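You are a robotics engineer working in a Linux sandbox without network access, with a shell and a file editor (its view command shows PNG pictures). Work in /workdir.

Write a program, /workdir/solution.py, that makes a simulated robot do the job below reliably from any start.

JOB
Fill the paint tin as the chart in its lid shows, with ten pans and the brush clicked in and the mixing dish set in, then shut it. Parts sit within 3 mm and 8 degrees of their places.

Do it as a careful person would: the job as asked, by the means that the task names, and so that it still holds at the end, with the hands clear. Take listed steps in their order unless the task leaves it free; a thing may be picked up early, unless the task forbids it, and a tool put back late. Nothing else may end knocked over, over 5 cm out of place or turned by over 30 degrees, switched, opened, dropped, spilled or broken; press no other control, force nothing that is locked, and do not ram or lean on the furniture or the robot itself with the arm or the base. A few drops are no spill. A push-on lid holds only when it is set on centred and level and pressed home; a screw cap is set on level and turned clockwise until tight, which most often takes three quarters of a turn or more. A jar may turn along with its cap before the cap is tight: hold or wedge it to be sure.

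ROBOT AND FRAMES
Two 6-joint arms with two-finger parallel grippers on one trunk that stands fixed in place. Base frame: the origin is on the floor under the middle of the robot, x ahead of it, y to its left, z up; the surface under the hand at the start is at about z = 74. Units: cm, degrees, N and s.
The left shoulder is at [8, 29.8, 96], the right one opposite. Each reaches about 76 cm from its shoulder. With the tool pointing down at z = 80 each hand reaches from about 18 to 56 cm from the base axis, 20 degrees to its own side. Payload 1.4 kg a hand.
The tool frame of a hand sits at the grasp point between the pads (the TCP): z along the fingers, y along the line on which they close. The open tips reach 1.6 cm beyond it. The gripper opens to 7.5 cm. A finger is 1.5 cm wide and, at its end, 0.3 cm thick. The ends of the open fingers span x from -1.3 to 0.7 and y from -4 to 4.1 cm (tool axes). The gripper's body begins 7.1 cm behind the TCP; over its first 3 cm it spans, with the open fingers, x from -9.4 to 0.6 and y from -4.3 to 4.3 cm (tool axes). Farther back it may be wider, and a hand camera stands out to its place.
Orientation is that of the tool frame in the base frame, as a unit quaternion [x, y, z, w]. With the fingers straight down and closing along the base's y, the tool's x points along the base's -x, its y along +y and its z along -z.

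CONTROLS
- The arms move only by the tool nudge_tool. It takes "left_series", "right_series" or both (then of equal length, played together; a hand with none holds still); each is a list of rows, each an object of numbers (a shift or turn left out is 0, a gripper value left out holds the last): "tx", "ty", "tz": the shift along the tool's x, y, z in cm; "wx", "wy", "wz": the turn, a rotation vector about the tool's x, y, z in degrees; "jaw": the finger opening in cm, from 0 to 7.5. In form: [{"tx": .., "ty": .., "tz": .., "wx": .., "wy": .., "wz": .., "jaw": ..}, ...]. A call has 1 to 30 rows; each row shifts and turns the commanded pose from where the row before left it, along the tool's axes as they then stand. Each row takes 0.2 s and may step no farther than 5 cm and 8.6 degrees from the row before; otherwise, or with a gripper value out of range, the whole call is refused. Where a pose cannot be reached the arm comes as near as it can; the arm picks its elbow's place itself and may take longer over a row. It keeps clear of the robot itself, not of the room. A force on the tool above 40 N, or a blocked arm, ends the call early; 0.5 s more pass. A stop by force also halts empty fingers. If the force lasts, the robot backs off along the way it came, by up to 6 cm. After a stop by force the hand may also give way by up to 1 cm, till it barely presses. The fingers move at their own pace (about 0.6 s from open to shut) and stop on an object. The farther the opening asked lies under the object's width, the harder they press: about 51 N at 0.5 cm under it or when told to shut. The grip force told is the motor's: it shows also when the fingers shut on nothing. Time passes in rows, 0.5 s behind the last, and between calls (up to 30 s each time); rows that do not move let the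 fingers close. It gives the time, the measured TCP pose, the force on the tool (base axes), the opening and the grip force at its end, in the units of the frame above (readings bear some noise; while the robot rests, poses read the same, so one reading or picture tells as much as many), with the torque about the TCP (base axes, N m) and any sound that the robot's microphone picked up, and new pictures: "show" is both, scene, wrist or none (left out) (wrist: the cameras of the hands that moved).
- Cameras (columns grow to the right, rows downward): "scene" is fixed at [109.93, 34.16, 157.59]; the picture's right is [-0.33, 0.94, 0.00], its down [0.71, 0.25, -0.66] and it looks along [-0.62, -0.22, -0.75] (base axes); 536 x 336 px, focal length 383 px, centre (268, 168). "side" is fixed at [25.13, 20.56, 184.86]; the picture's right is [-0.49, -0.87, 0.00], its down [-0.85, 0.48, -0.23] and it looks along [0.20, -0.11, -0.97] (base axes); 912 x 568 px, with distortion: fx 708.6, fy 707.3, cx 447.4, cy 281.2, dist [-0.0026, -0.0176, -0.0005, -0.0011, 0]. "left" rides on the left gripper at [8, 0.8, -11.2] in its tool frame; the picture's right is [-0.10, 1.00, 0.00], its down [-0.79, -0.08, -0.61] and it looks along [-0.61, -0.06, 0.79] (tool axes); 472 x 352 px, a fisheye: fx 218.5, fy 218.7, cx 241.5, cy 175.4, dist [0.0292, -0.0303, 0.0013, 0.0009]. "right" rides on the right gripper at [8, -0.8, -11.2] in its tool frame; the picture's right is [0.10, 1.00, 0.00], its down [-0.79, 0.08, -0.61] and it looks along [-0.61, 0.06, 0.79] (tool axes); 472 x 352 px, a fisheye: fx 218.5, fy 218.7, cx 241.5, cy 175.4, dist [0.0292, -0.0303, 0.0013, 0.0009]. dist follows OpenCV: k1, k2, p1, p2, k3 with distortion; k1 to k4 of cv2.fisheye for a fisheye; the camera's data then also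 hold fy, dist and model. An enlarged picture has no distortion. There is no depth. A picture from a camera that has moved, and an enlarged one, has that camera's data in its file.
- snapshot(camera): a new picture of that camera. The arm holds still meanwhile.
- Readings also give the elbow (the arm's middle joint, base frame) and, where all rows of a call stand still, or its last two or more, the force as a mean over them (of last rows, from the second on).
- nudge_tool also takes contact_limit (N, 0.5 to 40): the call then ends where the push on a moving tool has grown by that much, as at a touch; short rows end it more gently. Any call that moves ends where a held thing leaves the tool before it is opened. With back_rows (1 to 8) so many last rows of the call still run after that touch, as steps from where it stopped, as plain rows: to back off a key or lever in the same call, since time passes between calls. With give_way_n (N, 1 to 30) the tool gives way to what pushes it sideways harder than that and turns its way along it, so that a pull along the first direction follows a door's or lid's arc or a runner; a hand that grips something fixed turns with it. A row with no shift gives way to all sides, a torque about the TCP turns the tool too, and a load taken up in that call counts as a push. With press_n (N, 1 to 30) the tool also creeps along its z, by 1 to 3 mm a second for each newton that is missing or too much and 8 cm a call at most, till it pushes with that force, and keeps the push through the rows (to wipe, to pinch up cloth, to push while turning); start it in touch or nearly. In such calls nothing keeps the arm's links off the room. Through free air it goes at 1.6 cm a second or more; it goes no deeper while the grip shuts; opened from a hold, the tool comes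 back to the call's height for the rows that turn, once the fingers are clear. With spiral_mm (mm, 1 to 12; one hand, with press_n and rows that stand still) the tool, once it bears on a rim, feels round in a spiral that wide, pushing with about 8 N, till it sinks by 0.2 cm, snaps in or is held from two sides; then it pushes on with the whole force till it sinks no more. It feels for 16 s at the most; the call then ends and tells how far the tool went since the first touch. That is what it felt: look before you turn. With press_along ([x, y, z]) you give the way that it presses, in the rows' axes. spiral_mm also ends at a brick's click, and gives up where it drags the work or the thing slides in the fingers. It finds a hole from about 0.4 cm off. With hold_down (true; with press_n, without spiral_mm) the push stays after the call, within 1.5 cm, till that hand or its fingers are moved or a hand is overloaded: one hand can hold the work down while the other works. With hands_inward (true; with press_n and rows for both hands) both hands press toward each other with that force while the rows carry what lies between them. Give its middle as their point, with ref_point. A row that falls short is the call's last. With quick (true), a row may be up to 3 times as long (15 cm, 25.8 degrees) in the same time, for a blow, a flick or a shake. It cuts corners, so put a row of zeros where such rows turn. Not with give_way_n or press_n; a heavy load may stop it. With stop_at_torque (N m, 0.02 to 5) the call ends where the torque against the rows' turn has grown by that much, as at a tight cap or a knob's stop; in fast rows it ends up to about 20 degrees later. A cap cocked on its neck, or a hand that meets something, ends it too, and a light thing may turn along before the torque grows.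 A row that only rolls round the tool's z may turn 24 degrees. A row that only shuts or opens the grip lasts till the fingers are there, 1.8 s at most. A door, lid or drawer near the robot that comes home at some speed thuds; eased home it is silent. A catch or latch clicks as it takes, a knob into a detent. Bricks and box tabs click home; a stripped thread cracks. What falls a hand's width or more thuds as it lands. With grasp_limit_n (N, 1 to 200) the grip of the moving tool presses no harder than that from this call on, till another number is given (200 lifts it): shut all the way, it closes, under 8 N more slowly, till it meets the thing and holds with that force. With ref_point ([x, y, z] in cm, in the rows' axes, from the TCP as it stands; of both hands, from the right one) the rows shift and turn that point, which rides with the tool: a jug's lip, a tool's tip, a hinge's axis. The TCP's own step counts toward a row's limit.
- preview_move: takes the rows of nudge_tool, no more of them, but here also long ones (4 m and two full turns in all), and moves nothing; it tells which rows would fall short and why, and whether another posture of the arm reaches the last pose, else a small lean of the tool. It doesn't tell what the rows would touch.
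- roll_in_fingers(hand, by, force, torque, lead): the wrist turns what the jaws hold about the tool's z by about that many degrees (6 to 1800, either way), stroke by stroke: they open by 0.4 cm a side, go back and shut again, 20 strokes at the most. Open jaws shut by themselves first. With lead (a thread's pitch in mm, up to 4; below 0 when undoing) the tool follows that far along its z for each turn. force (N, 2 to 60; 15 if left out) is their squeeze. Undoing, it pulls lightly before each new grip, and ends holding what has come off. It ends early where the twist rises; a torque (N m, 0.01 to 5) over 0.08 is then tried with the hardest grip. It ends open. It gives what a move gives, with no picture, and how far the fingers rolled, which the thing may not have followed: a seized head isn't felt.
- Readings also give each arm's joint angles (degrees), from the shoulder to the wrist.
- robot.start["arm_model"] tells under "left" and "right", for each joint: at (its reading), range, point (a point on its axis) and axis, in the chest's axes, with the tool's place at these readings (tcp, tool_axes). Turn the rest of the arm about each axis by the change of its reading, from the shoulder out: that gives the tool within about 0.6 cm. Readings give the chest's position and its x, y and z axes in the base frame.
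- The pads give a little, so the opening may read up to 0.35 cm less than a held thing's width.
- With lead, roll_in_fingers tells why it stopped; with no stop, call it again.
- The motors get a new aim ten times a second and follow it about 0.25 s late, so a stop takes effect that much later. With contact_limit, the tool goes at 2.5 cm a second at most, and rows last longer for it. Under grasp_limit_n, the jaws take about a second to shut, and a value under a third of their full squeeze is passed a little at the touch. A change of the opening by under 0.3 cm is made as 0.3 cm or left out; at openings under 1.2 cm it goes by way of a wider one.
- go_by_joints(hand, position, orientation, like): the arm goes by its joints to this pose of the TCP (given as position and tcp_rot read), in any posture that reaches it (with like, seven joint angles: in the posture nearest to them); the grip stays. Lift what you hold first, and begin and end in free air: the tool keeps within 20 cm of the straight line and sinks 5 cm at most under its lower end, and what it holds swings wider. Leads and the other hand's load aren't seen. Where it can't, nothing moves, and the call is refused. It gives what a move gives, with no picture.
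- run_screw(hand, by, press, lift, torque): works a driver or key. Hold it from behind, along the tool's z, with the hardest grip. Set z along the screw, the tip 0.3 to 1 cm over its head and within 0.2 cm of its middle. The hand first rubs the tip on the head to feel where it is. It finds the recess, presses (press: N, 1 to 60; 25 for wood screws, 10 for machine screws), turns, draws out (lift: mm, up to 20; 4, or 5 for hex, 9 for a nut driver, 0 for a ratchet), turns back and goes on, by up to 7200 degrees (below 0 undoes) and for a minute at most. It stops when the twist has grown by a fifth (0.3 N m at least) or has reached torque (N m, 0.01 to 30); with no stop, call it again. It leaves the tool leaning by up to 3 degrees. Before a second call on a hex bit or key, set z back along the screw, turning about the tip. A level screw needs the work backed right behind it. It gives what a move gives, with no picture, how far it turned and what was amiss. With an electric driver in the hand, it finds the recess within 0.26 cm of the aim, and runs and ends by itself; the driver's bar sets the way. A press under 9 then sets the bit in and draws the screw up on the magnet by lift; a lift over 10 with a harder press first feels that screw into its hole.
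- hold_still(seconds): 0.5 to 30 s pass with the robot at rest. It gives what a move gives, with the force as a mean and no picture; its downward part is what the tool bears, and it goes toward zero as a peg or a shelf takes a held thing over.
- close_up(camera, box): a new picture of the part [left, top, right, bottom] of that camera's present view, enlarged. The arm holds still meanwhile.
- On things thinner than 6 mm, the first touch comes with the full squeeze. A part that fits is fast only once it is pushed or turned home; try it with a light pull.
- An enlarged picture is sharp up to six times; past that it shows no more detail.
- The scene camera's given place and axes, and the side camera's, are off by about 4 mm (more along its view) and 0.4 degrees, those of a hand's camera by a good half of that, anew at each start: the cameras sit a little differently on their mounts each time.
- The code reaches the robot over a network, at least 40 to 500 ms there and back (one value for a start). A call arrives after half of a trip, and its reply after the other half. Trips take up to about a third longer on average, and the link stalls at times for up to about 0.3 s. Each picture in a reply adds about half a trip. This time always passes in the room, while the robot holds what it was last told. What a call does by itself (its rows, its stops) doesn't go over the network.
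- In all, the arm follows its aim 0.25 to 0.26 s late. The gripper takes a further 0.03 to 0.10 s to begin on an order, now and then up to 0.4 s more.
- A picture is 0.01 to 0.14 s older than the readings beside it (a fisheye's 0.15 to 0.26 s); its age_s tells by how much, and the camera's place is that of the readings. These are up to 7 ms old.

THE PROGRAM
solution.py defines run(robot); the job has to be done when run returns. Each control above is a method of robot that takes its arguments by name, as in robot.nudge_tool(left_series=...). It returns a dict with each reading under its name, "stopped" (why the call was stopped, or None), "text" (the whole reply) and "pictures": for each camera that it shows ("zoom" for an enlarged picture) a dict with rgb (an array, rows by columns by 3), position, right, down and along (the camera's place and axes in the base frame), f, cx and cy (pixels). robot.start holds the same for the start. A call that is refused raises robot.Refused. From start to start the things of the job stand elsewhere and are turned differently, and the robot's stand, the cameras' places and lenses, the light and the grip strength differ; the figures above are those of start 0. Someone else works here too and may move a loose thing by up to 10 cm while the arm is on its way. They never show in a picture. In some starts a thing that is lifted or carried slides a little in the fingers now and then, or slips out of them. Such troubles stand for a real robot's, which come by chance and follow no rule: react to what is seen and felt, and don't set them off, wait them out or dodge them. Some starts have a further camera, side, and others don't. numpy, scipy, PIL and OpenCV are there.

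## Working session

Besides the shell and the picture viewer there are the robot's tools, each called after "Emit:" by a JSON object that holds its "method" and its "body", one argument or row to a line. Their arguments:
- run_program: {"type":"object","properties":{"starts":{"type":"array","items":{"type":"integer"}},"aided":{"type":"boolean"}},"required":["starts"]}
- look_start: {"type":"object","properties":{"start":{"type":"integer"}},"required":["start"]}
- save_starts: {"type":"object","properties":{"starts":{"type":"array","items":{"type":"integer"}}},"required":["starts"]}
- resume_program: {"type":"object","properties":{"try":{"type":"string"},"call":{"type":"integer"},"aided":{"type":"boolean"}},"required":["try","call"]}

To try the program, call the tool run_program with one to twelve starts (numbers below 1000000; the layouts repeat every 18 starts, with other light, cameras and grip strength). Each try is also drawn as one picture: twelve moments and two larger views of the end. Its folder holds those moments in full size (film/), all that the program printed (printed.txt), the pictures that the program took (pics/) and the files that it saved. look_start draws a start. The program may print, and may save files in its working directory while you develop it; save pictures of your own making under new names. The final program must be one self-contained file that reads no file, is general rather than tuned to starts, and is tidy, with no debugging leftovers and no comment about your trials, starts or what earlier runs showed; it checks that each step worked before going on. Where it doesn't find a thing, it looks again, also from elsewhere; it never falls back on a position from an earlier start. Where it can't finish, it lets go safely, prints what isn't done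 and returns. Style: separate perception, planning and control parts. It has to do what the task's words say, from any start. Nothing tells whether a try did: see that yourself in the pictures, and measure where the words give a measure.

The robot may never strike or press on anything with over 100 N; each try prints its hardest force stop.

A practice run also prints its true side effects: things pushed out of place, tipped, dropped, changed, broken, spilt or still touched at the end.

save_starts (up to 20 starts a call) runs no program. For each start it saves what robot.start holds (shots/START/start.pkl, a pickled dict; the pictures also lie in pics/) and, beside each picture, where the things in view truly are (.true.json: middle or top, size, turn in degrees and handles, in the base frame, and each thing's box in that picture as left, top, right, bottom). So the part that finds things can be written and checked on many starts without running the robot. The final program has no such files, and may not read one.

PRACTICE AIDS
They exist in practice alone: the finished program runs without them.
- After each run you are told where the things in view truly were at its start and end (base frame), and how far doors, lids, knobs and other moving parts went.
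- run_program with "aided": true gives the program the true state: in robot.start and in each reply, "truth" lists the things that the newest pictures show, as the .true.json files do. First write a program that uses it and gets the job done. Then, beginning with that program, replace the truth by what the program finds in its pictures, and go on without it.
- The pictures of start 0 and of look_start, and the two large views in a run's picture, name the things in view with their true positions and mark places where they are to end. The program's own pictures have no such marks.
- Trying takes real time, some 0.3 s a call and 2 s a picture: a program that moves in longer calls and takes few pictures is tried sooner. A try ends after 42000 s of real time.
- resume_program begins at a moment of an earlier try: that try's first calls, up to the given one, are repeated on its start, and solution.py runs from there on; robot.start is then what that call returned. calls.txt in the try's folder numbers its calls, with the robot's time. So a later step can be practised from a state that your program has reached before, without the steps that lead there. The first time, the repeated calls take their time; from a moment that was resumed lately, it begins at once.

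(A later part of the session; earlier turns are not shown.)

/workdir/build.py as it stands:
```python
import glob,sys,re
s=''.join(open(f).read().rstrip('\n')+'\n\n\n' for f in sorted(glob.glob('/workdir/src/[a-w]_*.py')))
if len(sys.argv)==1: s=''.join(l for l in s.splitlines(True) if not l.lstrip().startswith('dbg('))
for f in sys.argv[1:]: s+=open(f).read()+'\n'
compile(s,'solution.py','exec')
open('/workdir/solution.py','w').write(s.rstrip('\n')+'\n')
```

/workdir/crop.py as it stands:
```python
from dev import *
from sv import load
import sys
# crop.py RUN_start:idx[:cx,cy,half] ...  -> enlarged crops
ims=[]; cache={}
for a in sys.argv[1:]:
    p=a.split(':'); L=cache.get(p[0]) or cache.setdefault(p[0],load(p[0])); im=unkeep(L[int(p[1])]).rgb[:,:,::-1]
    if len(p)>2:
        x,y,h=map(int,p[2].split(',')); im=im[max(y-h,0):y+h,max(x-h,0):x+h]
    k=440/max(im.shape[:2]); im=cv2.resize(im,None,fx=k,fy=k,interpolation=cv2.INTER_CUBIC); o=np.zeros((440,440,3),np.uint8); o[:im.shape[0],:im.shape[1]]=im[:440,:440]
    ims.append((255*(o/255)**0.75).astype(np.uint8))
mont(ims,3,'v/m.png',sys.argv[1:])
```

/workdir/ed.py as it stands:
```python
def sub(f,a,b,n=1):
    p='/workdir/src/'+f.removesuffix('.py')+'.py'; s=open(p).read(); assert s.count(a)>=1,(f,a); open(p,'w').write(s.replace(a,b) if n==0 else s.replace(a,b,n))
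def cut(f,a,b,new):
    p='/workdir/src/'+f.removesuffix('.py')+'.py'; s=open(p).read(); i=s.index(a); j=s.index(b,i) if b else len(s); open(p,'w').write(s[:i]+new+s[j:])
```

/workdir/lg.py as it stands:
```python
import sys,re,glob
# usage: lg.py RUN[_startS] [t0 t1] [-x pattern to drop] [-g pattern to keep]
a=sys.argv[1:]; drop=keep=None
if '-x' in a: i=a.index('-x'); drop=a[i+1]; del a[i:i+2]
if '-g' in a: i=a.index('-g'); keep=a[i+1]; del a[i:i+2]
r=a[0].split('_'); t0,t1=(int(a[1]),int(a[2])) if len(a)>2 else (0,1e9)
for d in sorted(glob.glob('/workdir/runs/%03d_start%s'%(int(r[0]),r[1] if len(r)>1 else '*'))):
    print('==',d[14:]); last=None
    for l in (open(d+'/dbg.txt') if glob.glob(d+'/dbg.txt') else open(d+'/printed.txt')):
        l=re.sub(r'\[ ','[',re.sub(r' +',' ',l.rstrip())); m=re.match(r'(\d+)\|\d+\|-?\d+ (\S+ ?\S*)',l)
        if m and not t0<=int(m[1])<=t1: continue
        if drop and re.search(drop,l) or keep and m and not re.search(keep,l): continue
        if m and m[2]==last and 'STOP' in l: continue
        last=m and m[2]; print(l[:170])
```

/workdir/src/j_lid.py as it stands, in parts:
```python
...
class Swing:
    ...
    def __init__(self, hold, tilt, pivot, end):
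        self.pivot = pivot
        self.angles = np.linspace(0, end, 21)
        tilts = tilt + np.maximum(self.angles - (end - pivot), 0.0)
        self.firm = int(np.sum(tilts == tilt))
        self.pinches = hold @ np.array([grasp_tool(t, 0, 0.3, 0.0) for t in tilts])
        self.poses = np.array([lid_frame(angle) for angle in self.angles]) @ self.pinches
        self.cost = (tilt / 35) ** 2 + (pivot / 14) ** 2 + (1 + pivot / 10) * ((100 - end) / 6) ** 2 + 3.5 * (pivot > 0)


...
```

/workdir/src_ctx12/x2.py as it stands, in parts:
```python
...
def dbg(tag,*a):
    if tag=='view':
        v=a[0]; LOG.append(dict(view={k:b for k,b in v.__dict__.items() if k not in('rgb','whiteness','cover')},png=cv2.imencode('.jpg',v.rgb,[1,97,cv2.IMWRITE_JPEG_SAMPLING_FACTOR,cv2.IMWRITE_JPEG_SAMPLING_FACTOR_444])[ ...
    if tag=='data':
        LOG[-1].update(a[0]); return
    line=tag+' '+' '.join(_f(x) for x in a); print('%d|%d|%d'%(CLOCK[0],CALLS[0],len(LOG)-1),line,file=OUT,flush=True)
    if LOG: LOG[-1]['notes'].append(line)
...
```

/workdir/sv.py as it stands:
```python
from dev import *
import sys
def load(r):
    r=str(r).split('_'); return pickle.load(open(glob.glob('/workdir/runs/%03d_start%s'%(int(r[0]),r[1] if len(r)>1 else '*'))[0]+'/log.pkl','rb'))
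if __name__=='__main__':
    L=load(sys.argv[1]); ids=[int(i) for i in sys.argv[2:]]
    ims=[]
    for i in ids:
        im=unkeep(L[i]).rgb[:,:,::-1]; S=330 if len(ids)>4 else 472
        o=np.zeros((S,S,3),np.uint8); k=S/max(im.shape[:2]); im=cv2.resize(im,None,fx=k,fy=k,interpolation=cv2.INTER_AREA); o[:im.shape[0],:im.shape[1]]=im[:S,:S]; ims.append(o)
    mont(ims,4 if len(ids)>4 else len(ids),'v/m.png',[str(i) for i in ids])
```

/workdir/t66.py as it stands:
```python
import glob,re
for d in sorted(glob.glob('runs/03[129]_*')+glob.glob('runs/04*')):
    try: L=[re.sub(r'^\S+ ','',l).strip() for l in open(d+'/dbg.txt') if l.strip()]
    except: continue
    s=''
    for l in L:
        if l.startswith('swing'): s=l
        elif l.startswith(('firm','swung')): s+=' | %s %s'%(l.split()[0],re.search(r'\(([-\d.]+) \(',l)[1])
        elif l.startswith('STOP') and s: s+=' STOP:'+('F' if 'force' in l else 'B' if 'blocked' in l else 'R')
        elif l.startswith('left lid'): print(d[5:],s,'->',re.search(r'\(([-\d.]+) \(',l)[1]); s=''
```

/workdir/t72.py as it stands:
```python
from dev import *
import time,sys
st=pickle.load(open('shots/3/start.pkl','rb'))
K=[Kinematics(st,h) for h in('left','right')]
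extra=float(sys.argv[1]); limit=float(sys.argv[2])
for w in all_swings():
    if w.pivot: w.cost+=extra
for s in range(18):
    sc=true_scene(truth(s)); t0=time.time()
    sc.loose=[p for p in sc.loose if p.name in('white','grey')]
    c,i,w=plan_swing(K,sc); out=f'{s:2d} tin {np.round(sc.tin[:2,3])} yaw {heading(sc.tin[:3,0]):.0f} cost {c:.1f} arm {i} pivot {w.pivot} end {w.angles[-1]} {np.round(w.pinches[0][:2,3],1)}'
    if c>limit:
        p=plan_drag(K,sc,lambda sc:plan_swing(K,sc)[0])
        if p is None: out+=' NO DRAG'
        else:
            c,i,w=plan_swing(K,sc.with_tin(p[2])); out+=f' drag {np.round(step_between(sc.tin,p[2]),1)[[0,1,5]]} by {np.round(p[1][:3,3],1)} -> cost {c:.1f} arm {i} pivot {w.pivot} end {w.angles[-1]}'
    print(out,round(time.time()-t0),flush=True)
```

```bash
cd /workdir && python3 - <<'EOF'
from ed import *
sub('j_lid','''        self.cost = (tilt / 35) ** 2 + (pivot / 14) ** 2 + (1 + pivot / 10) * ((100 - end) / 6) ** 2 + 3.5 * (pivot > 0)
''','''        self.cost = (tilt / 35) ** 2 + (pivot / 10) ** 2 + 2.0 * (pivot > 0) + (1 + pivot / 10) * ((100 - end) / 6) ** 2
''')
EOF
python3 t72.py 0 9 | awk '$1==2||$1==6||$1==8||$1==13||$1==1||$1==14'; python3 build.py src/x2.py
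```

```text
 1 tin [31. 27.] yaw 45 cost 23.2 arm 0 pivot 0 end 90.0 [ 8.8 11.8] drag [  0.4  -2.5 -28. ] by [-4.6 -5.8  2.2] -> cost 2.8 arm 0 pivot 0 end 100.0 1
 2 tin [44.  6.] yaw 2 cost 8.6 arm 0 pivot 20 end 100.0 [-8.8 11.8] 0
 6 tin [42. 12.] yaw 14 cost 7.7 arm 0 pivot 20 end 100.0 [-8.8 11.8] 0
 8 tin [47.  9.] yaw 94 cost 44.0 arm 0 pivot 40 end 90.0 [ 8.8 11.6] drag [ -5.2  -1.9 -56. ] by [-4.4 17.6  2.4] -> cost 2.0 arm 1 pivot 0 end 100.0 1
13 tin [48.  9.] yaw 93 cost 38.1 arm 0 pivot 40 end 90.0 [ 8.8 11.6] drag [ 4.7 -1.9 56. ] by [ 4.7 -5.8  2.2] -> cost 3.8 arm 0 pivot 0 end 90.0 1
14 tin [51.  9.] yaw 112 cost 23.9 arm 0 pivot 30 end 90.0 [ 8.8 11.8] drag [ 2.8  0.7 28. ] by [ 4.7 -5.8  2.2] -> cost 4.5 arm 0 pivot 0 end 90.0 1
```

Emit:
{"method": "run_program", "body": {
  "starts": [14,16,35,26],
  "aided": true
}}

```text
start 14: the program ran to its end; ended at 1222 s after 868 calls; force stops 0; side effects: none; picture: runs/050_start14/film.png
truly, at the start (base frame, cm): paint tin middle [50.7, 9.1, 75.4], turned 112.0 degrees; mixing dish middle [64.3, 20.3, 75.3], turned 19.0 degrees; yellow paint pan middle [60.8, 28.7, 75.3], turned 160.0 degrees; orange paint pan middle [62.5, -3.5, 75.3], turned -97.0 degrees; red paint pan middle [54.6, 47.9, 75.3], turned -67.0 degrees; pink paint pan middle [41.7, -9.7, 75.3], turned 58.0 degrees; purple paint pan middle [41.7, 24.1, 75.3], turned -29.0 degrees; blue paint pan middle [51.0, -17.8, 75.3], turned 166.0 degrees; teal paint pan middle [61.4, -10.1, 75.3], turned -37.0 degrees; green paint pan middle [48.0, 37.7, 75.3], turned 165.0 degrees; brown paint pan middle [64.9, -22.6, 75.3], turned 56.0 degrees; black paint pan middle [42.8, 33.8, 75.3], turned -160.0 degrees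; pocket brush middle [63.8, 40.4, 75.8], turned -91.0 degrees; white paint pan middle [47.2, -24.3, 75.3], turned -92.0 degrees; paint tin lid middle [39.8, 4.7, 75.4], turned to 180.0 degrees (shut 0.0, open 180.0); grey paint pan middle [55.6, 28.6, 75.3], turned -80.0 degrees
truly, at the end (base frame, cm): paint tin middle [48.1, 9.7, 75.4], turned 135.0 degrees; mixing dish middle [44.0, 13.8, 75.7], turned -45.0 degrees; yellow paint pan middle [51.0, 3.0, 75.7], turned 135.0 degrees; orange paint pan middle [49.5, 4.5, 75.7], turned -45.0 degrees; red paint pan middle [47.9, 6.1, 75.7], turned -45.0 degrees; pink paint pan middle [46.4, 7.6, 75.7], turned 135.0 degrees; purple paint pan middle [44.8, 9.2, 75.7], turned -45.0 degrees; blue paint pan middle [54.9, 6.8, 75.7], turned 135.0 degrees; teal paint pan middle [53.3, 8.3, 75.7], turned -45.0 degrees; green paint pan middle [51.7, 9.9, 75.7], turned 135.0 degrees; brown paint pan middle [50.2, 11.4, 75.7], turned 136.0 degrees; black paint pan middle [48.6, 13.0, 75.7], turned 135.0 degrees; pocket brush middle [49.9, 7.9, 75.8], turned 135.0 degrees; white paint pan middle [47.2, -24.3, 75.3], turned -92.0 degrees; grey paint pan middle [55.6, 28.6, 75.3], turned -80.0 degrees
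truly, parts that move: paint tin lid turns from 0 (shut) to 180 (open) degrees: 180 at the start, -0 to 180 on the way, -0 at the end
The tin is filled and shut.

start 16: the program ran to its end; ended at 1122 s after 812 calls; force stops 0; side effects: none; picture: runs/050_start16/film.png
truly, at the start (base frame, cm): paint tin middle [48.5, 2.0, 75.4], turned -90.0 degrees; mixing dish middle [47.5, 24.7, 75.3], turned 3.0 degrees; yellow paint pan middle [55.9, 38.4, 75.3], turned -38.0 degrees; orange paint pan middle [58.1, -10.0, 75.3], turned -56.0 degrees; red paint pan middle [41.8, 30.3, 75.3], turned -98.0 degrees; pink paint pan middle [48.0, -13.8, 75.3], turned -119.0 degrees; purple paint pan middle [40.7, 20.6, 75.2], turned 134.0 degrees; blue paint pan middle [41.3, -20.3, 75.3], turned 170.0 degrees; teal paint pan middle [55.2, -20.8, 75.3], turned 66.0 degrees; green paint pan middle [49.5, 34.1, 75.3], turned 72.0 degrees; brown paint pan middle [56.1, -35.3, 75.3], turned 16.0 degrees; black paint pan middle [41.2, 25.1, 75.3], turned 70.0 degrees; pocket brush middle [64.2, 35.2, 75.8], turned -90.0 degrees; white paint pan middle [48.6, -29.8, 75.3], turned -91.0 degrees; grey paint pan middle [56.1, 23.3, 75.3], turned -80.0 degrees; brush rest middle [64.2, 36.0, 75.4], turned -90.0 degrees
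truly, at the end (base frame, cm): paint tin middle [46.3, 4.9, 75.4], turned -118.0 degrees; mixing dish middle [43.6, -0.3, 75.7], turned -118.0 degrees; yellow paint pan middle [51.8, 9.6, 75.7], turned -118.0 degrees; orange paint pan middle [50.8, 7.7, 75.7], turned -118.0 degrees; red paint pan middle [49.8, 5.7, 75.7], turned -118.0 degrees; pink paint pan middle [48.7, 3.8, 75.7], turned 62.0 degrees; purple paint pan middle [47.7, 1.8, 75.7], turned 62.0 degrees; blue paint pan middle [47.1, 12.1, 75.7], turned -118.0 degrees; teal paint pan middle [46.0, 10.2, 75.7], turned -118.0 degrees; green paint pan middle [45.0, 8.2, 75.7], turned -118.0 degrees; brown paint pan middle [44.0, 6.3, 75.7], turned 63.0 degrees; black paint pan middle [42.9, 4.3, 75.7], turned 62.0 degrees; pocket brush middle [47.4, 7.1, 75.8], turned -118.0 degrees; white paint pan middle [48.6, -29.8, 75.3], turned -91.0 degrees; grey paint pan middle [56.1, 23.3, 75.3], turned -80.0 degrees
truly, parts that move: paint tin lid turns from 0 (shut) to 180 (open) degrees: 180 at the start, -0 to 180 on the way, -0 at the end
The tin is filled and shut.

start 35: the program ran to its end; ended at 1223 s after 824 calls; force stops 0; side effects: none; picture: runs/050_start35/film.png
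truly, at the start (base frame, cm): paint tin middle [48.5, 12.0, 75.4], turned -90.0 degrees; mixing dish middle [64.7, 25.2, 75.3], turned -72.0 degrees; yellow paint pan middle [52.9, 40.5, 75.3], turned -74.0 degrees; orange paint pan middle [53.7, -17.4, 75.3], turned -137.0 degrees; red paint pan middle [40.0, 41.4, 75.0], turned 123.0 degrees; pink paint pan middle [41.4, -2.0, 75.3], turned -162.0 degrees; purple paint pan middle [52.3, 47.3, 75.3], turned 102.0 degrees; blue paint pan middle [46.5, -6.8, 75.3], turned 139.0 degrees; teal paint pan middle [61.0, -7.0, 75.3], turned -91.0 degrees; green paint pan middle [48.6, 40.3, 75.3], turned -6.0 degrees; brown paint pan middle [65.9, -2.0, 75.3], turned 123.0 degrees; black paint pan middle [48.6, 33.7, 75.3], turned 9.0 degrees; pocket brush middle [64.2, 45.2, 75.8], turned -90.0 degrees; white paint pan middle [48.6, -19.8, 75.3], turned -91.0 degrees
truly, at the end (base frame, cm): paint tin middle [46.4, 13.7, 75.4], turned -117.0 degrees; mixing dish middle [43.8, 8.6, 75.7], turned -117.0 degrees; yellow paint pan middle [51.9, 18.5, 75.7], turned -117.0 degrees; orange paint pan middle [50.9, 16.6, 75.7], turned -117.0 degrees; red paint pan middle [49.9, 14.6, 75.7], turned 62.0 degrees; pink paint pan middle [48.9, 12.7, 75.7], turned -117.0 degrees; purple paint pan middle [47.9, 10.7, 75.7], turned 63.0 degrees; blue paint pan middle [47.1, 21.0, 75.7], turned 63.0 degrees; teal paint pan middle [46.1, 19.0, 75.7], turned -117.0 degrees; green paint pan middle [45.1, 17.1, 75.7], turned -117.0 degrees; brown paint pan middle [44.1, 15.1, 75.7], turned 63.0 degrees; black paint pan middle [43.1, 13.1, 75.7], turned -117.0 degrees; pocket brush middle [47.6, 15.9, 75.8], turned -117.0 degrees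; grey paint pan middle [56.1, 33.3, 75.3], turned -80.0 degrees; white paint pan middle [48.6, -19.8, 75.3], turned -91.0 degrees; paint tin lid middle [46.4, 13.7, 76.8], turned to -0.0 degrees (shut 0.0, open 180.0)
truly, parts that move: paint tin lid turns from 0 (shut) to 180 (open) degrees: 180 at the start, -0 to 180 on the way, -0 at the end
The tin is filled and shut.

start 26: the program ran to its end; ended at 2189 s after 1461 calls; force stops 1, the hardest at 40 N; side effects: none; picture: runs/050_start26/film.png
truly, at the start (base frame, cm): paint tin middle [47.2, 9.3, 75.6], turned 94.0 degrees; mixing dish middle [71.5, 24.3, 75.3], turned 48.0 degrees; yellow paint pan middle [54.5, 23.8, 75.3], turned 27.0 degrees; orange paint pan middle [71.5, -10.5, 75.3], turned 134.0 degrees; red paint pan middle [56.8, 37.0, 75.3], turned 145.0 degrees; pink paint pan middle [48.1, -15.5, 75.3], turned 79.0 degrees; purple paint pan middle [51.6, 39.5, 75.3], turned 9.0 degrees; blue paint pan middle [49.4, -25.8, 75.3], turned 110.0 degrees; teal paint pan middle [58.1, -23.7, 75.3], turned -142.0 degrees; green paint pan middle [44.8, 35.9, 74.9], turned 164.0 degrees; brown paint pan middle [65.1, -26.2, 75.3], turned -118.0 degrees; black paint pan middle [64.1, 33.3, 75.3], turned -163.0 degrees; pocket brush middle [69.2, 35.2, 75.8], turned -90.0 degrees; white paint pan middle [53.6, -29.8, 75.3], turned -91.0 degrees; paint tin lid middle [35.5, 8.5, 74.7], turned to 178.7 degrees (shut 0.0, open 180.0); grey paint pan middle [61.1, 23.3, 75.3], turned -80.0 degrees
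truly, at the end (base frame, cm): paint tin middle [49.4, 2.1, 75.4], turned 40.0 degrees; mixing dish middle [53.9, 5.9, 75.7], turned -140.0 degrees; yellow paint pan middle [42.5, -0.2, 75.7], turned -140.0 degrees; orange paint pan middle [44.2, 1.2, 75.7], turned 40.0 degrees; red paint pan middle [45.9, 2.7, 75.7], turned 40.0 degrees; pink paint pan middle [47.6, 4.1, 75.7], turned -141.0 degrees; purple paint pan middle [49.2, 5.5, 75.7], turned -140.0 degrees; blue paint pan middle [46.0, -4.3, 75.7], turned 40.0 degrees; teal paint pan middle [47.7, -2.9, 75.7], turned -140.0 degrees; green paint pan middle [49.3, -1.5, 75.7], turned 40.0 degrees; brown paint pan middle [51.0, -0.1, 75.7], turned 40.0 degrees; black paint pan middle [52.7, 1.3, 75.7], turned 42.0 degrees; pocket brush middle [47.5, 0.5, 75.8], turned 40.0 degrees; white paint pan middle [53.6, -29.8, 75.3], turned -91.0 degrees
truly, parts that move: paint tin lid turns from 0 (shut) to 180 (open) degrees: 178.7 at the start, -0 to 180 on the way, -0 at the end
The tin is filled and shut.
```

```bash
cd /workdir && python3 sm.py 50 | cut -c1-400; python3 t66.py | grep ^050
```

```text
050_start14 | pur@104 .s pin@156 .s red@213 .s ora@370 ....D.s yel@461 .sp bla@535 ..s bro@673 .RD.sss gre@723 .s tea@833 .D.s blu@943 ..D.s dis@1026 .D.s bru@1111 .ss open@1120 [drag@1123] lid=84.10 standing@1180 down@1198 down@1217p | The tin is filled and shut.
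050_start16 | pur@101 .s pin@218 .D.s red@254 .s ora@370 .D.s yel@436 .s bla@494 .s bro@542 .s gre@589 .s tea@698 .D.s blu@759 .s dis@927 .ND.ND.s bru@997 .s open@1004 [drag@1007] lid=89.10 standing@1070 down@1101 down@1117p | The tin is filled and shut.
050_start26 | [70 MISSING (dish) ([ 1. -0. -0.] 74.71)] ora@200 .D.sp red@285 .ss yel@351 .ss pin@514 .D.sp pur@1121 .sssssssD.sssssssD.sssssssD.s [1272 FORCE] tea@1273 ...sBpBpF gre@1372 .D.s blu@1534 .D..s bro@1680 .D.D.s bla@1751 .s dis@1894 .D.s bru@1994 .ss open@2006 [drag@2010] [drag@2058] lid=99.90 standing@2130 down@2151 down@2183p | The tin is filled and shut.
050_start35 | [73 MISSING (brush) ([ 1.   -0.05 -0.  ] 71.45)] pur@167 .ssp pin@243 ..ss red@293 .s ora@439 .D.s yel@497 .s bla@550 .s bro@694 .D..s gre@740 .s tea@839 .D.s blu@884 .s dis@942 .s bru@1091 .sp open@1101 [drag@1105] lid=87.00 standing@1179 down@1200 down@1218p | The tin is filled and shut.
```

```bash
cd /workdir && python3 lg.py 50_26 514 720 -x 'line up|take|spot' | cut -c1-170 | head -90
```

```text
== 050_start26
514|342|115 DONE pink True True
514|342|115 PART purple 0 purple [52.51 43.16 75.77]
519|345|116 hover purple ((purple 0.92)) [0.54 2.9 -0.28 4.59 -4.93 179.42]
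519|345|116 plan 0.09 4 0.00 3.00 True
529|351|118 gripped 2.90 54.30
538|356|119 see tin (1.00 311 [-0.32 -0.06 0.43 -0.18 0.4 -0.33] [6.87])
541|358|120 held (0.92 [-0.06 0. 0.17 0.04 2.66 0.12])
541|359|121 see tin (1.00 333 [0.21 0.08 -0.12 0.22 0.1 0.32] [6.89])
550|363|122 held (1.00 [0. 0. 0. -0.01 0. 0.01])
550|364|123 see tin (1.00 325 [0.04 -0.01 0.06 -0.12 -0.08 -0.02] [6.98])
553|366|124 see tin (1.00 284 [-0.03 0.14 -0.06 0.09 -0.14 -0.12] [6.93])
553|366|124 sunk 0.54 1.06 [-3.9 1.9 6.5] False
554|368|125 see tin (1.00 284 [-0.05 -0.06 0.16 -0.09 0.11 -0.07] [6.92])
557|370|126 see tin (1.00 350 [-0.07 -0.16 0.1 -0.24 0. 0.02] [7.04])
557|370|126 pull 1.35 1.10
560|372|127 held (1.00 [0. -0. 0. -0.01 0. -0. ])
560|373|128 see tin (1.00 341 [0.14 0.06 -0.2 0.26 0.07 0.16] [6.99])
563|375|129 held (1.00 [0. 0. 0. -0.01 0. 0.02])
563|376|130 see tin (1.00 325 [0.02 0. -0.01 -0.06 -0.03 0.02] [7.07])
566|378|131 see tin (1.00 281 [0.03 0.13 -0.09 0.07 -0.16 -0.07] [7.05])
566|378|131 sunk 0.56 1.06 [-5.1 2.4 7.3] False
567|380|132 see tin (1.00 283 [-0.11 -0.09 0.2 -0.15 0.07 -0.04] [7.])
570|382|133 see tin (1.00 345 [-0.12 -0.1 0.11 -0.11 0.06 -0.03] [7.02])
570|382|133 pull 1.22 0.98
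573|384|134 held (0.97 [-0.02 0. 0.03 -0.08 -0.02 -0.03])
573|385|135 see tin (1.00 347 [0.17 0.04 -0.23 0.24 0.03 0.16] [7.03])
576|387|136 held (1.00 [0. -0. -0. 0. 0. 0.03])
576|388|137 see tin (1.00 320 [0.03 0.07 0.01 -0.09 -0.02 -0.05] [7.1])
582|391|138 held (1.00 [-0. -0. -0. 0. -0. 0.])
582|392|139 see tin (1.00 321 [-0.03 -0.01 0.02 0.06 0.02 -0.01] [7.05])
585|394|140 see tin (1.00 312 [-0.01 0.12 -0.09 0.02 -0.12 -0.1 ] [7.08])
585|394|140 sunk 0.48 1.10 [-4.2 1.6 7.9] False
587|396|141 see tin (1.00 315 [-0.04 -0.12 0.17 -0.16 0.08 0.03] [7.12])
589|398|142 see tin (1.00 347 [-0.11 -0.12 0.12 -0.08 0.06 -0.02] [7.09])
589|398|142 pull 1.35 1.08
592|400|143 held (1.00 [0. 0. -0. 0. 0. 0.02])
592|401|144 see tin (1.00 339 [0.17 0.06 -0.2 0.19 -0.01 0.12] [7.03])
595|403|145 held (1.00 [0. -0. -0. -0. -0. 0.])
595|404|146 see tin (1.00 319 [0.01 0.03 0.01 -0.01 -0.01 -0.02] [7.06])
598|406|147 see tin (1.00 284 [0.02 0.11 -0.12 0.22 -0.1 -0.03] [6.89])
598|406|147 sunk 0.58 1.08 [-5.2 1.8 7.5] False
600|408|148 see tin (1.00 283 [-0.04 -0.07 0.16 -0.12 0.01 -0.08] [6.84])
602|410|149 see tin (1.00 341 [-0.11 -0.14 0.14 -0.25 0.05 0.02] [7.])
602|410|149 pull 1.15 0.89
605|412|150 held (1.00 [-0. -0. -0. 0. -0. 0.01])
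605|413|151 see tin (1.00 332 [0.12 0.08 -0.2 0.19 0.03 0.09] [7.02])
619|419|152 held (1.00 [0. -0. -0. 0. -0. 0.02])
619|420|153 see tin (1.00 325 [0.02 0.05 -0. -0.05 0.01 0. ] [7.07])
622|422|154 held (1.00 [0. -0. -0. 0. -0. 0.])
622|423|155 see tin (1.00 286 [0.01 -0.01 0.03 0.08 0.02 -0.01] [6.99])
625|425|156 see tin (1.00 279 [-0.01 0.08 -0.13 0.11 -0.2 -0.07] [6.97])
625|425|156 sunk 0.48 1.09 [-4.8 1.9 7.4] False
626|427|157 see tin (1.00 280 [0.01 -0.07 0.19 -0.22 0.11 0.04] [7.04])
629|429|158 see tin (1.00 340 [-0.12 -0.14 0.15 -0.14 0.03 -0. ] [7.04])
629|429|158 pull 1.15 0.88
632|431|159 held (0.94 [0. 0. -0. -0.02 0.02 -0.03])
632|432|160 see tin (1.00 343 [0.07 0.1 -0.24 0.21 0.08 0.04] [7.05])
638|435|161 held (1.00 [0. -0. -0. -0. -0. 0.01])
638|436|162 see tin (1.00 319 [0.03 0.02 0.04 -0.04 -0.03 0.01] [7.06])
649|441|163 held (1.00 [0. 0. -0. -0. 0. 0.01])
649|442|164 see tin (1.00 326 [-0.01 -0.01 -0.02 -0.05 0.04 -0.01] [7.14])
652|444|165 see tin (1.00 283 [0.05 0.11 -0.08 0.18 -0.12 -0.05] [7.01])
652|444|165 sunk 0.59 1.10 [-5.2 2.7 7.5] False
653|446|166 see tin (1.00 284 [-0.01 -0.09 0.16 -0.11 0. 0.02] [6.97])
656|448|167 see tin (1.00 349 [-0.1 -0.15 0.12 -0.16 0.07 0.03] [7.02])
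656|448|167 pull 1.40 1.13
659|450|168 held (1.00 [0. -0. -0. -0. 0. -0.02])
659|451|169 see tin (1.00 345 [0.02 0.11 -0.2 0.2 0.06 0.02] [7.])
662|453|170 see tin (1.00 281 [0.07 0.12 -0.06 0.04 -0.19 -0.07] [7.02])
662|453|170 sunk 0.53 1.09 [-4.3 1.6 7.4] False
663|455|171 see tin (1.00 282 [0.01 -0.09 0.15 -0.09 0.04 0.04] [6.97])
666|457|172 see tin (1.00 346 [-0.1 -0.14 0.12 -0.16 0.08 0.02] [7.03])
666|457|172 pull 1.33 1.07
678|462|173 clutter 0.10 [56.32 25.1 75.2 ]
689|468|173 set down [55.35 25.17 75.32] [-4.7 -0.3 4.3]
695|472|173 PART purple 1 purple [55.35 25.17 75.32]
703|475|174 hover purple ((purple 1.00)) [-0.37 -0.33 0.49 -7.27 -0.97 -0. ]
703|475|174 plan 3.76 4 0.00 3.00 True
713|481|176 gripped 2.87 53.80
720|486|177 see tin (1.00 311 [-0.12 0.02 -0.14 0.41 0. -0.12] [6.64])
```

```bash
cd /workdir && python3 lg.py 50_26 1121 1280 -x 'line up|spot' | cut -c1-200 | head -90; python3 lg.py 50_26 2000 2130 -g 'drag|pinch|swing|firm|left lid|STOP' | cut -c1-200
```

```text
== 050_start26
1121|778|304 see tin (1.00 327 [-0.13 -0.44 0.07 1.45 -0.01 0.06] [4.57])
1121|779|305 seated purple (1.00 [0.04 -0.04 0.1 0.2 -0.81 0.23])
1121|779|305 DONE purple True True
1121|779|305 PART teal 0 teal [57.95 -23.01 74.8 ]
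1135|784|306 hover teal ((teal 1.00)) [-0.16 -0.5 0.63 0.04 -0.37 -179.71]
1135|784|306 plan 0.56 18 0.00 3.00 True
1138|786|307 take None
1142|788|307 PART teal 1 teal [58.11 -23.53 75.42]
1144|791|308 hover teal () None
1148|797|312 PART teal 2 teal [60.66 -13.66 75.82]
1153|800|313 hover teal ((teal 1.00)) [-0.19 0.02 -0.31 0.2 0.47 -179.86]
1153|800|313 plan 1.35 25 0.00 3.00 True
1156|802|314 take (0.97 6.61 [-0.41 0.3 -0.68 0.2 0.7 0.14])
1170|808|315 take (0.83 1.13 [0.19 -0.04 0.06 -0.07 0.47 -0.15])
1171|809|315 gripped 2.87 53.80
1179|814|316 see tin (1.00 286 [2.05 0.44 -0.29 4.59 -5.29 -1.15] [4.45])
1183|816|317 held (1.00 [-0. -0.01 0. 0. -0. -0.07])
1183|817|318 see tin (1.00 274 [-0.23 -0.08 -0.17 0.15 0.09 -0.23] [4.32])
1194|822|319 held (1.00 [-0. -0. 0. 0. -0. -0.07])
1194|823|320 see tin (1.00 296 [-0.04 -0.02 -0.02 0.08 0.03 -0.03] [4.22])
1200|826|321 held (1.00 [-0. -0. 0. 0. -0. -0.05])
1200|827|322 see tin (1.00 300 [0.01 0.01 -0. -0.05 -0.02 -0.01] [4.28])
1203|829|323 see tin (1.00 288 [0.08 0.07 -0.03 2.47 -0.08 0.23] [0.77])
1203|829|323 sunk 0.05 0.16 [-6.1 -4. 1.7] False
1205|830|323 press 6 [-4.5 -3.1 6.2] False
1206|831|323 press 11 [-5.3 -2.7 13.6] False
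1208|832|323 press 16 [1.2 0.3 18.4] False
1209|833|323 press 21 [-2.8 -1.9 23.6] False
1211|834|323 STOP nudge_tool stopped in row 4 (right hand): the arm was blocked (hand on something () [36. 64. 0. 55. 43. 72. -55.] (-1.70 -0.70 4.00)
1217|838|323 RISE 2.12
1219|841|324 see tin (1.00 320 [0.15 0.03 0.15 0.01 -0.15 -0.24] [0.51])
1219|842|325 seated teal (0.80 [0.08 -0.04 0.08 0.28 -0.57 0.48])
1231|847|326 see tin (1.00 254 [-2.24 -0.92 -0.39 -4.4 4.79 1.04] [0.12])
1234|849|327 see tin (0.97 145 [0.15 0.51 -0.06 -0.07 0.1 -0.12] [0.25])
1234|849|327 poke 0.55
1237|851|328 see tin (0.98 162 [0.18 0.22 -0.19 0.35 -0.08 0.1 ] [0.31])
1237|851|328 poke 0.18
1243|854|328 press 6 [-5.9 3.9 7.8] False
1244|855|328 press 11 [-5.4 3.6 12.3] False
1246|856|328 press 16 [-1.2 -0.6 18.2] False
1247|857|328 press 21 [-5.2 1.7 22.2] False
1249|858|328 press 26 [-4.3 0.2 27.3] False
1250|859|328 STOP nudge_tool stopped in row 4 (left hand): the arm was blocked (hand on something o () [32. 64. 0. 50. 53. 93. 5.] (-4.30 2.40 3.10)
1256|864|329 see tin (1.00 309 [-0.69 -0.44 0.36 -0.34 0.47 -0.4 ] [0.36])
1259|866|330 see tin (0.98 218 [0.22 -0.05 -0.19 0.28 -0.03 0.36] [0.27])
1259|866|330 poke 0.17
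1265|869|330 press 6 [2.9 -2.5 8.1] False
1266|870|330 press 11 [-1.5 0.4 11.3] False
1268|871|330 press 16 [-5.5 3.9 16.7] False
1269|872|330 heard: snap
1269|872|330 press 21 [0.2 -1.1 23.4] True
1272|874|330 STOP nudge_tool stopped in row 3 (left hand): the force on the tool passed its limit a () [34. 75. 0. 29. 69. 93. -23.] (6.10 -4.60 0.80)
1272|874|330 RISE 6.18
1273|875|330 DONE teal True True
1273|875|330 PART green 0 green [47.12 37.14 75.99]
1279|878|331 hover green ((green 0.65)) [-0.17 -0.6 1.81 -0.42 2.32 0.55]
1279|878|331 plan 7.27 18 0 3.00 False
== 050_start26
2010|1361|501 drag (1 [-5.04 -5.75 2.22] [-2.87 -3.77 -0.71 1.32 4.22 -27.65])
2026|1368|503 pinch [0.05 0.34 0.85]
2029|1370|504 pinch [0.04 -0.27 0.49]
2032|1372|505 pinch [-0.07 0.06 0.14]
2035|1374|506 pinch [-0.02 0.11 0.03]
2037|1375|506 pinched 0.23
2058|1390|511 drag (1 [-4.94 -5.75 2.25] [-2.76 0.68 0.03 0.3 2.61 -27.88])
2073|1397|513 pinch [0.33 0.25 1.15]
2076|1399|514 pinch [-0.04 0.06 0.32]
2079|1401|515 pinch [-0.06 0. -0.11]
2081|1402|515 pinched 0.23
2092|1409|516 swing 3.69 1 [3.69 17.55 2.29] 0 100.00
2098|1414|518 pinch [0.43 0.33 1.51]
2101|1416|519 pinch [0.28 0.09 0.12]
2104|1418|520 pinch [0.1 -0.11 0.02]
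2106|1419|520 pinched 0.20
2111|1421|521 firm [0.15 0.05 -0.29 0.75 1.16 -1. ] 0.20 [-5.7 -3.3 4.4] (99.90 ((49.50 2.10 75.40) 40.00 0))
2117|1424|521 left lid (99.90 ((49.50 2.10 75.40) 40.00 0))
```

```bash
cd /workdir && python3 lg.py 50_26 60 1125 -g 'PART|sunk|plan|DONE|heard' | cut -c1-130 | head -80; python3 crop.py 50_26:123:236,150,110 50_26:124:236,150,110 50_26:122 50_26:119
```

```text
== 050_start26
70|63|34 PART orange 0 orange [71.43 -9.86 75.1 ]
81|68|35 plan 13.01 48 0 1.90 False
113|88|38 PART orange 1 orange [53.21 -9.77 75.35]
118|91|39 plan 2.10 11 0.00 3.00 True
125|94|40 plan 0.16 11 0.00 3.00 True
157|115|48 sunk 0.09 0.09 [-6.9 -7.4 2. ] False
197|139|52 heard: snap
200|141|52 DONE orange True True
200|141|52 PART red 0 red [59.06 38.29 77.25]
205|144|53 plan 0.13 11 0.00 3.00 True
252|174|65 sunk 0.45 1.06 [-4.9 3.2 5.8] False
272|189|72 sunk 0.06 0.17 [-4.3 2.7 2.8] False
279|193|72 heard: snap
285|199|74 DONE red True True
285|199|74 PART yellow 0 yellow [54.56 24.64 76.21]
293|202|75 plan 0.08 4 0.00 3.00 True
317|217|81 sunk 0.19 0.36 [-4. 3. 2.9] False
336|233|90 sunk 0.07 0.14 [-4.4 3. 2.8] False
345|238|90 heard: snap
351|244|92 DONE yellow True True
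351|244|92 PART pink 0 pink [47.8 -14.73 75.39]
365|249|93 plan 0.23 11 0.00 3.00 True
419|285|101 PART pink 1 pink [50.31 -8.37 75.4 ]
431|290|102 plan 1.54 25 0.00 3.00 True
476|316|110 sunk 0.08 0.19 [-4.4 2.5 3. ] False
511|340|115 heard: snap
514|342|115 DONE pink True True
514|342|115 PART purple 0 purple [52.51 43.16 75.77]
519|345|116 plan 0.09 4 0.00 3.00 True
553|366|124 sunk 0.54 1.06 [-3.9 1.9 6.5] False
566|378|131 sunk 0.56 1.06 [-5.1 2.4 7.3] False
585|394|140 sunk 0.48 1.10 [-4.2 1.6 7.9] False
598|406|147 sunk 0.58 1.08 [-5.2 1.8 7.5] False
625|425|156 sunk 0.48 1.09 [-4.8 1.9 7.4] False
652|444|165 sunk 0.59 1.10 [-5.2 2.7 7.5] False
662|453|170 sunk 0.53 1.09 [-4.3 1.6 7.4] False
695|472|173 PART purple 1 purple [55.35 25.17 75.32]
703|475|174 plan 3.76 4 0.00 3.00 True
737|497|182 sunk 0.52 1.09 [-4. 2.6 7.1] False
762|514|189 sunk 0.55 1.10 [-4.9 2.6 8.1] False
772|523|194 sunk 0.52 1.10 [-4.6 3.9 6. ] False
782|532|199 sunk 0.61 1.03 [-5.6 2.8 5.5] False
811|550|206 sunk 0.54 1.03 [-5.4 2.8 6.2] False
835|568|215 sunk 0.53 1.04 [-5.3 3. 7.8] False
853|582|222 sunk 0.49 1.01 [-4.5 2.8 7. ] False
883|602|226 PART purple 2 purple [55.49 25.38 75.63]
886|605|227 plan 5.15 4 0.00 3.00 True
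910|623|235 sunk 0.56 1.04 [-3.6 1.8 6.4] False
920|632|240 sunk 0.56 1.06 [-5.6 2.9 6.6] False
945|652|251 sunk 0.53 1.07 [-4. 2.4 5.8] False
955|661|256 sunk 0.48 1.06 [-4.4 3.5 6.3] False
977|680|267 sunk 0.58 1.08 [-4.5 2.9 8.3] False
1010|705|280 sunk 0.51 1.07 [-4.3 3. 7.2] False
1026|718|287 sunk 0.59 1.10 [-5.3 1.6 7.7] False
1059|739|291 PART purple 3 purple [55.62 22.58 75.5 ]
1067|742|292 plan 5.76 4 0.00 3.00 True
1108|769|303 sunk 0.04 0.14 [-2.5 2. 2.6] False
1115|773|303 heard: snap
1121|779|305 DONE purple True True
1121|779|305 PART teal 0 teal [57.95 -23.01 74.8 ]
```

View /workdir/v/m.png

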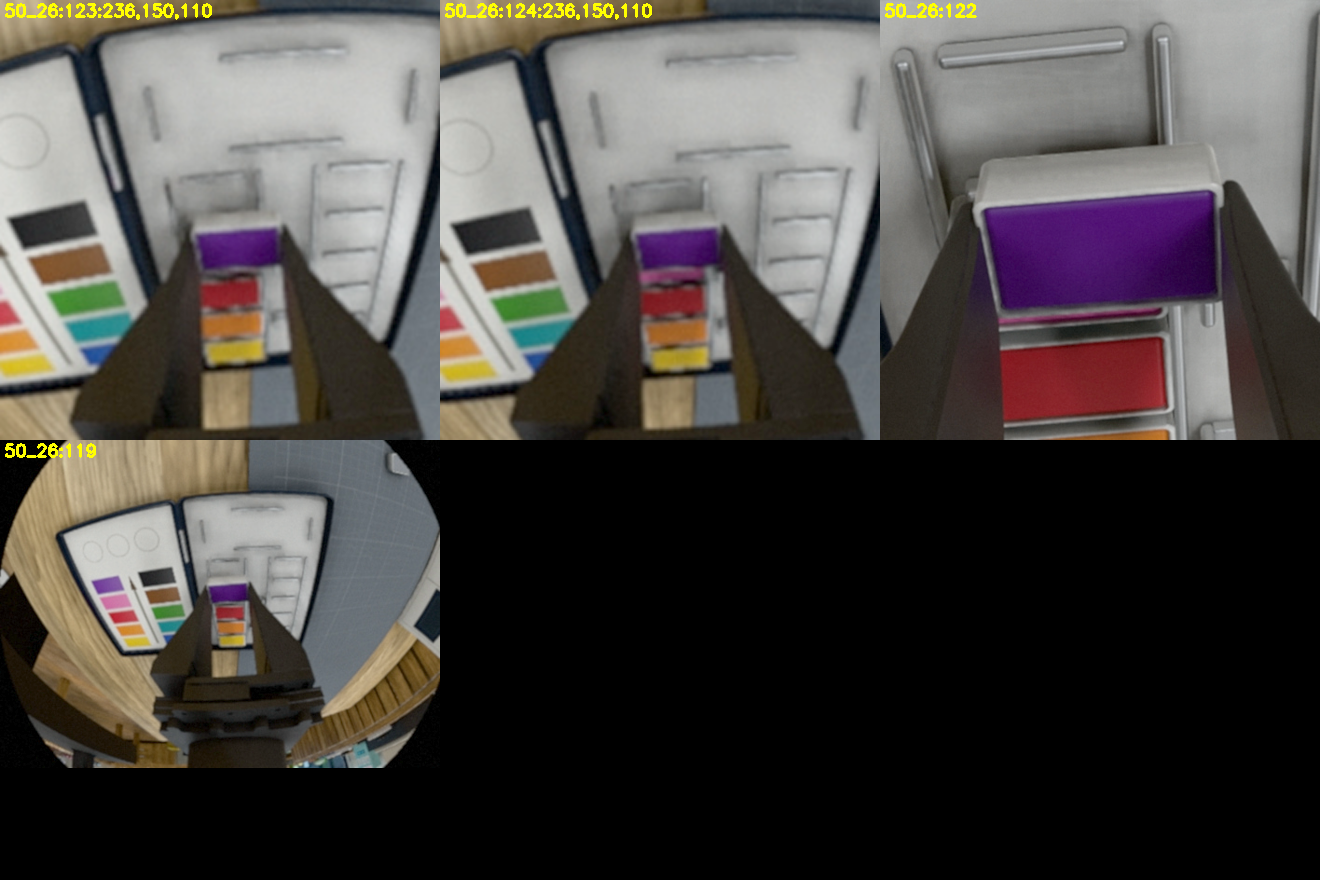

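```bash
cd /workdir && cat > t76.py <<'EOF'
import glob,re,numpy as np
for d in sorted(glob.glob('runs/03[29]_*')+glob.glob('runs/04[059]*')+glob.glob('runs/05*')):
    try: L=open(d+'/dbg.txt').read().splitlines()
    except: continue
    out=[];cur=''
    for l in L:
        w=l.split()
        if len(w)<2: continue
        if w[1]=='PART' and w[2]!=cur: cur=w[2]; out.append(' '+cur[:3]+':')
        if w[1]=='sunk' and cur not in('brush','dish'):
            a,h=float(w[2]),float(w[3]); out.append('N' if h>.85 else 'm' if h>.55 else 'r' if h>=.3 else 'o' if a<.16 else 'a')
    print(d[5:],''.join(out)[:230])
EOF
python3 t76.py
```

```text
032_start1  yel: ora: red: pin:o pur:o blu:o tea:o gre:o bro:o bla:o dis: bru: yel: ora:o red: yel: red:
032_start3  pur:o pin:o red:o ora:o yel:o bla:o bro:o gre:o tea:aao blu:o dis: bru:
032_start4  pur:rro pin:o red:o ora:ro yel:o bla:o bro:r gre:o tea:o blu:rroro dis: bru:
032_start5  pur:o pin:o red:o ora:o yel:o bla:o bro:rro gre:o tea:r blu:aa dis: bru:
039_start1  yel:o ora:o red:o pin:o pur:o blu:o tea:o gre:o bro:o bla:o dis: bru:
039_start8  ora:o red:o yel:o pin:o pur:NNNNNNNo tea:o gre:o blu:o bro:o bla:o dis: bru:
040_start10  yel:o ora:o red:o pin:o pur:o blu:o tea:o gre:o bro:aao bla:o dis: bru:
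040_start11  yel:o ora:o red:o pin:o pur:o blu:o tea:o gre:ro bro:o bla:o dis: bru:
040_start6  yel:ro ora:o red:o pin:o pur:o blu:o tea:ao gre:o bro:o bla:o dis: bru:
040_start7  yel:a ora: red:o pin:o pur:o blu:o tea:o gre:aaaaaaaaaaaaao bro:o bla:ao bru: ora: bla: dis: ora:o bla:
040_start9  yel:o ora:maaaaao red:aaaNNNao pin:o pur:o blu:o tea:o gre:ro bro:rrrro bla:aaaaaaao dis: bru:
045_start12  yel:o ora:rrrrrrrrrrrrro red:o pin:rrrrrrrrrrrrrrrrrrrrrrrrrrrrrrrrrrrrrrrrrrrr pur:o blu:o tea:rro gre:o bro:o bla:o dis: bru: pin:NNNNNNNNNrNNNNNNNNNNNNNNNNNNNNNNrNNNNNNNNrNNNNo
045_start7  yel:o ora:o red:o pin:o pur:o blu:ro tea:o gre:ao bro:o bla:aoo dis: bru:
049_start12  yel:o ora:o red:o pin:o pur:o blu:o tea:o gre:o bro:o bla:o dis: bru:
049_start13  ora:o red:o yel:o pin:Naa pur:o tea:o gre:o blu:o bro:mmmoo bla:o dis: bru:
050_start14  pur:o pin:o red:o ora:o yel:r bla:o bro:rro gre:o tea:o blu:o dis: bru:
050_start16  pur:o pin:o red:o ora:o yel:o bla:o bro:o gre:o tea:o blu:o dis: bru:
050_start26  ora:o red:No yel:ro pin:o pur:NNNNNNNNNNNNNNNNNNNNNo tea:o gre:o blu:o bro:o bla:o dis: bru:
050_start35  pur:rr pin:ro red:o ora:o yel:o bla:o bro:o gre:o tea:o blu:o dis: bru:
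```

```bash
cd /workdir && cat > t77.py <<'EOF'
import glob,re,numpy as np
for d in sorted(glob.glob('runs/03[29]_*')+glob.glob('runs/04[059]*')+glob.glob('runs/05*')):
    try: L=open(d+'/dbg.txt').read().splitlines()
    except: continue
    out=[];cur='';last=None
    for l in L:
        w=l.split()
        if len(w)<2: continue
        if w[1]=='PART' and w[2]!=cur: cur=w[2]; out.append(' '+cur[:2]+':')
        if w[1]=='LID' and cur!='lid': cur='lid'; out.append(' LID:')
        if w[1]=='press':
            f=float(l.split(']')[0].split()[-1])
            if w[-1]=='True': out.append('%d'%f); last=None
            else: last=f
        elif last is not None and w[1]!='heard:':
            if cur!='dish': out.append('(%d%s)'%(last,'B' if 'blocked' in l else 'F' if 'force' in l else ''))
            last=None
    print(d[5:],''.join(out)[:250])
EOF
python3 t77.py
```

```text
032_start1  ye: or: re: pi:(22) pu:(16) bl:(26)(17) te:(7)(22) gr:(27)(19) br:(20) bl:(21) di: br:(22) ye: or:(25)(19) re: ye: re:
032_start3  pu:(23) pi:(21) re:(26)(18) or:(18) ye:(22) bl:(26)(21) br:(27)(22) gr:(21) te:(21) bl:(22) di: br: LID:(9)
032_start4  pu:(18) pi:(17B) re:(22B)(22) or:(23) ye:(21) bl:(21) br:(25)(28B)(23) gr:(22) te:(23) bl:(27)(23B)(23B)(23B)(17) di: br:(18) LID:(10)
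032_start5  pu:(28)(22) pi:(22) re:(21) or:(22) ye:(22) bl:(27)(21) br:(22) gr:(22) te:(21) bl:(17) di: br:(17) LID:(10)
039_start1  ye:(25)22 or:(26)21 re:(27)23 pi:22 pu:21 bl:26 te:21 gr:(26)19 br:20 bl:21 di: br:20 LID:9
039_start8  or:(28)21 re:16 ye:23 pi:23 pu:21 te:26 gr:(27)23 bl:27 br:21 bl:22 di: br:11 LID:
040_start10  ye:23 or:19 re:23 pi:16 pu:21 bl:(27)23 te:(23B)22 gr:25 br:22 bl:22 di: br:19 LID:11
040_start11  ye:17 or:22 re:23 pi:22 pu:23 bl:22 te:21 gr:22 br:18 bl:24 di: br:(28)22 LID:
040_start6  ye:20 or:23 re:22 pi:17 pu:22 bl:23 te:18 gr:22 br:28 bl:21 di: br:21 LID:4
040_start7  ye:(27)23 or: re:23 pi:16 pu:22 bl:22 te:24 gr:(27)(27B)(28B)(27B)(27)(28B)(28B)22 br:24 bl:(26)(33B)(28B)(27B) br: or: bl: di: or:21 bl:
040_start9  ye:23 or:16 re:16 pi:18 pu:23 bl:18 te:17 gr:20 br:22 bl:16 di: br:(26)(27B)23 LID:6
045_start12  ye:23 or:17 re:16 pi: pu:23 bl:17 te:16 gr:(26) br:7 bl:21 di: br:(25)9 pi:17 LID:12
045_start7  ye:23 or:22 re:24 pi:24 pu:23 bl:22 te:23 gr:(29)18 br:23 bl:(28)(28B)(27B)(27)24 di: br:(27)(32B)(28B)(31B)(26)(32B)(27B)(31B)(27)(11)(28B)(30B)16 LID:5
049_start12  ye:26 or:18 re:22 pi:18 pu:22 bl:18 te:23 gr:22 br:17 bl:22 di: br: LID:7
049_start13  or:(26)23 re:21 ye:21 pi:23 pu:22 te:21 gr:22 bl:22 br:(25)21 bl:22 di: br:17 LID:5
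050_start14  pu:23 pi:21 re:22 or:16 ye:(27)17 bl:21 br:22 gr:23 te:22 bl:18 di: br:17 LID:11
050_start16  pu:17 pi:22 re:19 or:22 ye:22 bl:22 br:17 gr:17 te:23 bl:23 di: br:16 LID:5
050_start26  or:(27)20 re:22 ye:27 pi:(27)22 pu:22 te:(23B)(27B)23 gr:(25) bl:26 br:21 bl:25 di: br: LID:5
050_start35  pu:(27)22 pi:23 re:22 or:22 ye:22 bl:17 br:22 gr:21 te:17 bl:22 di: br:(27)18 LID:
```

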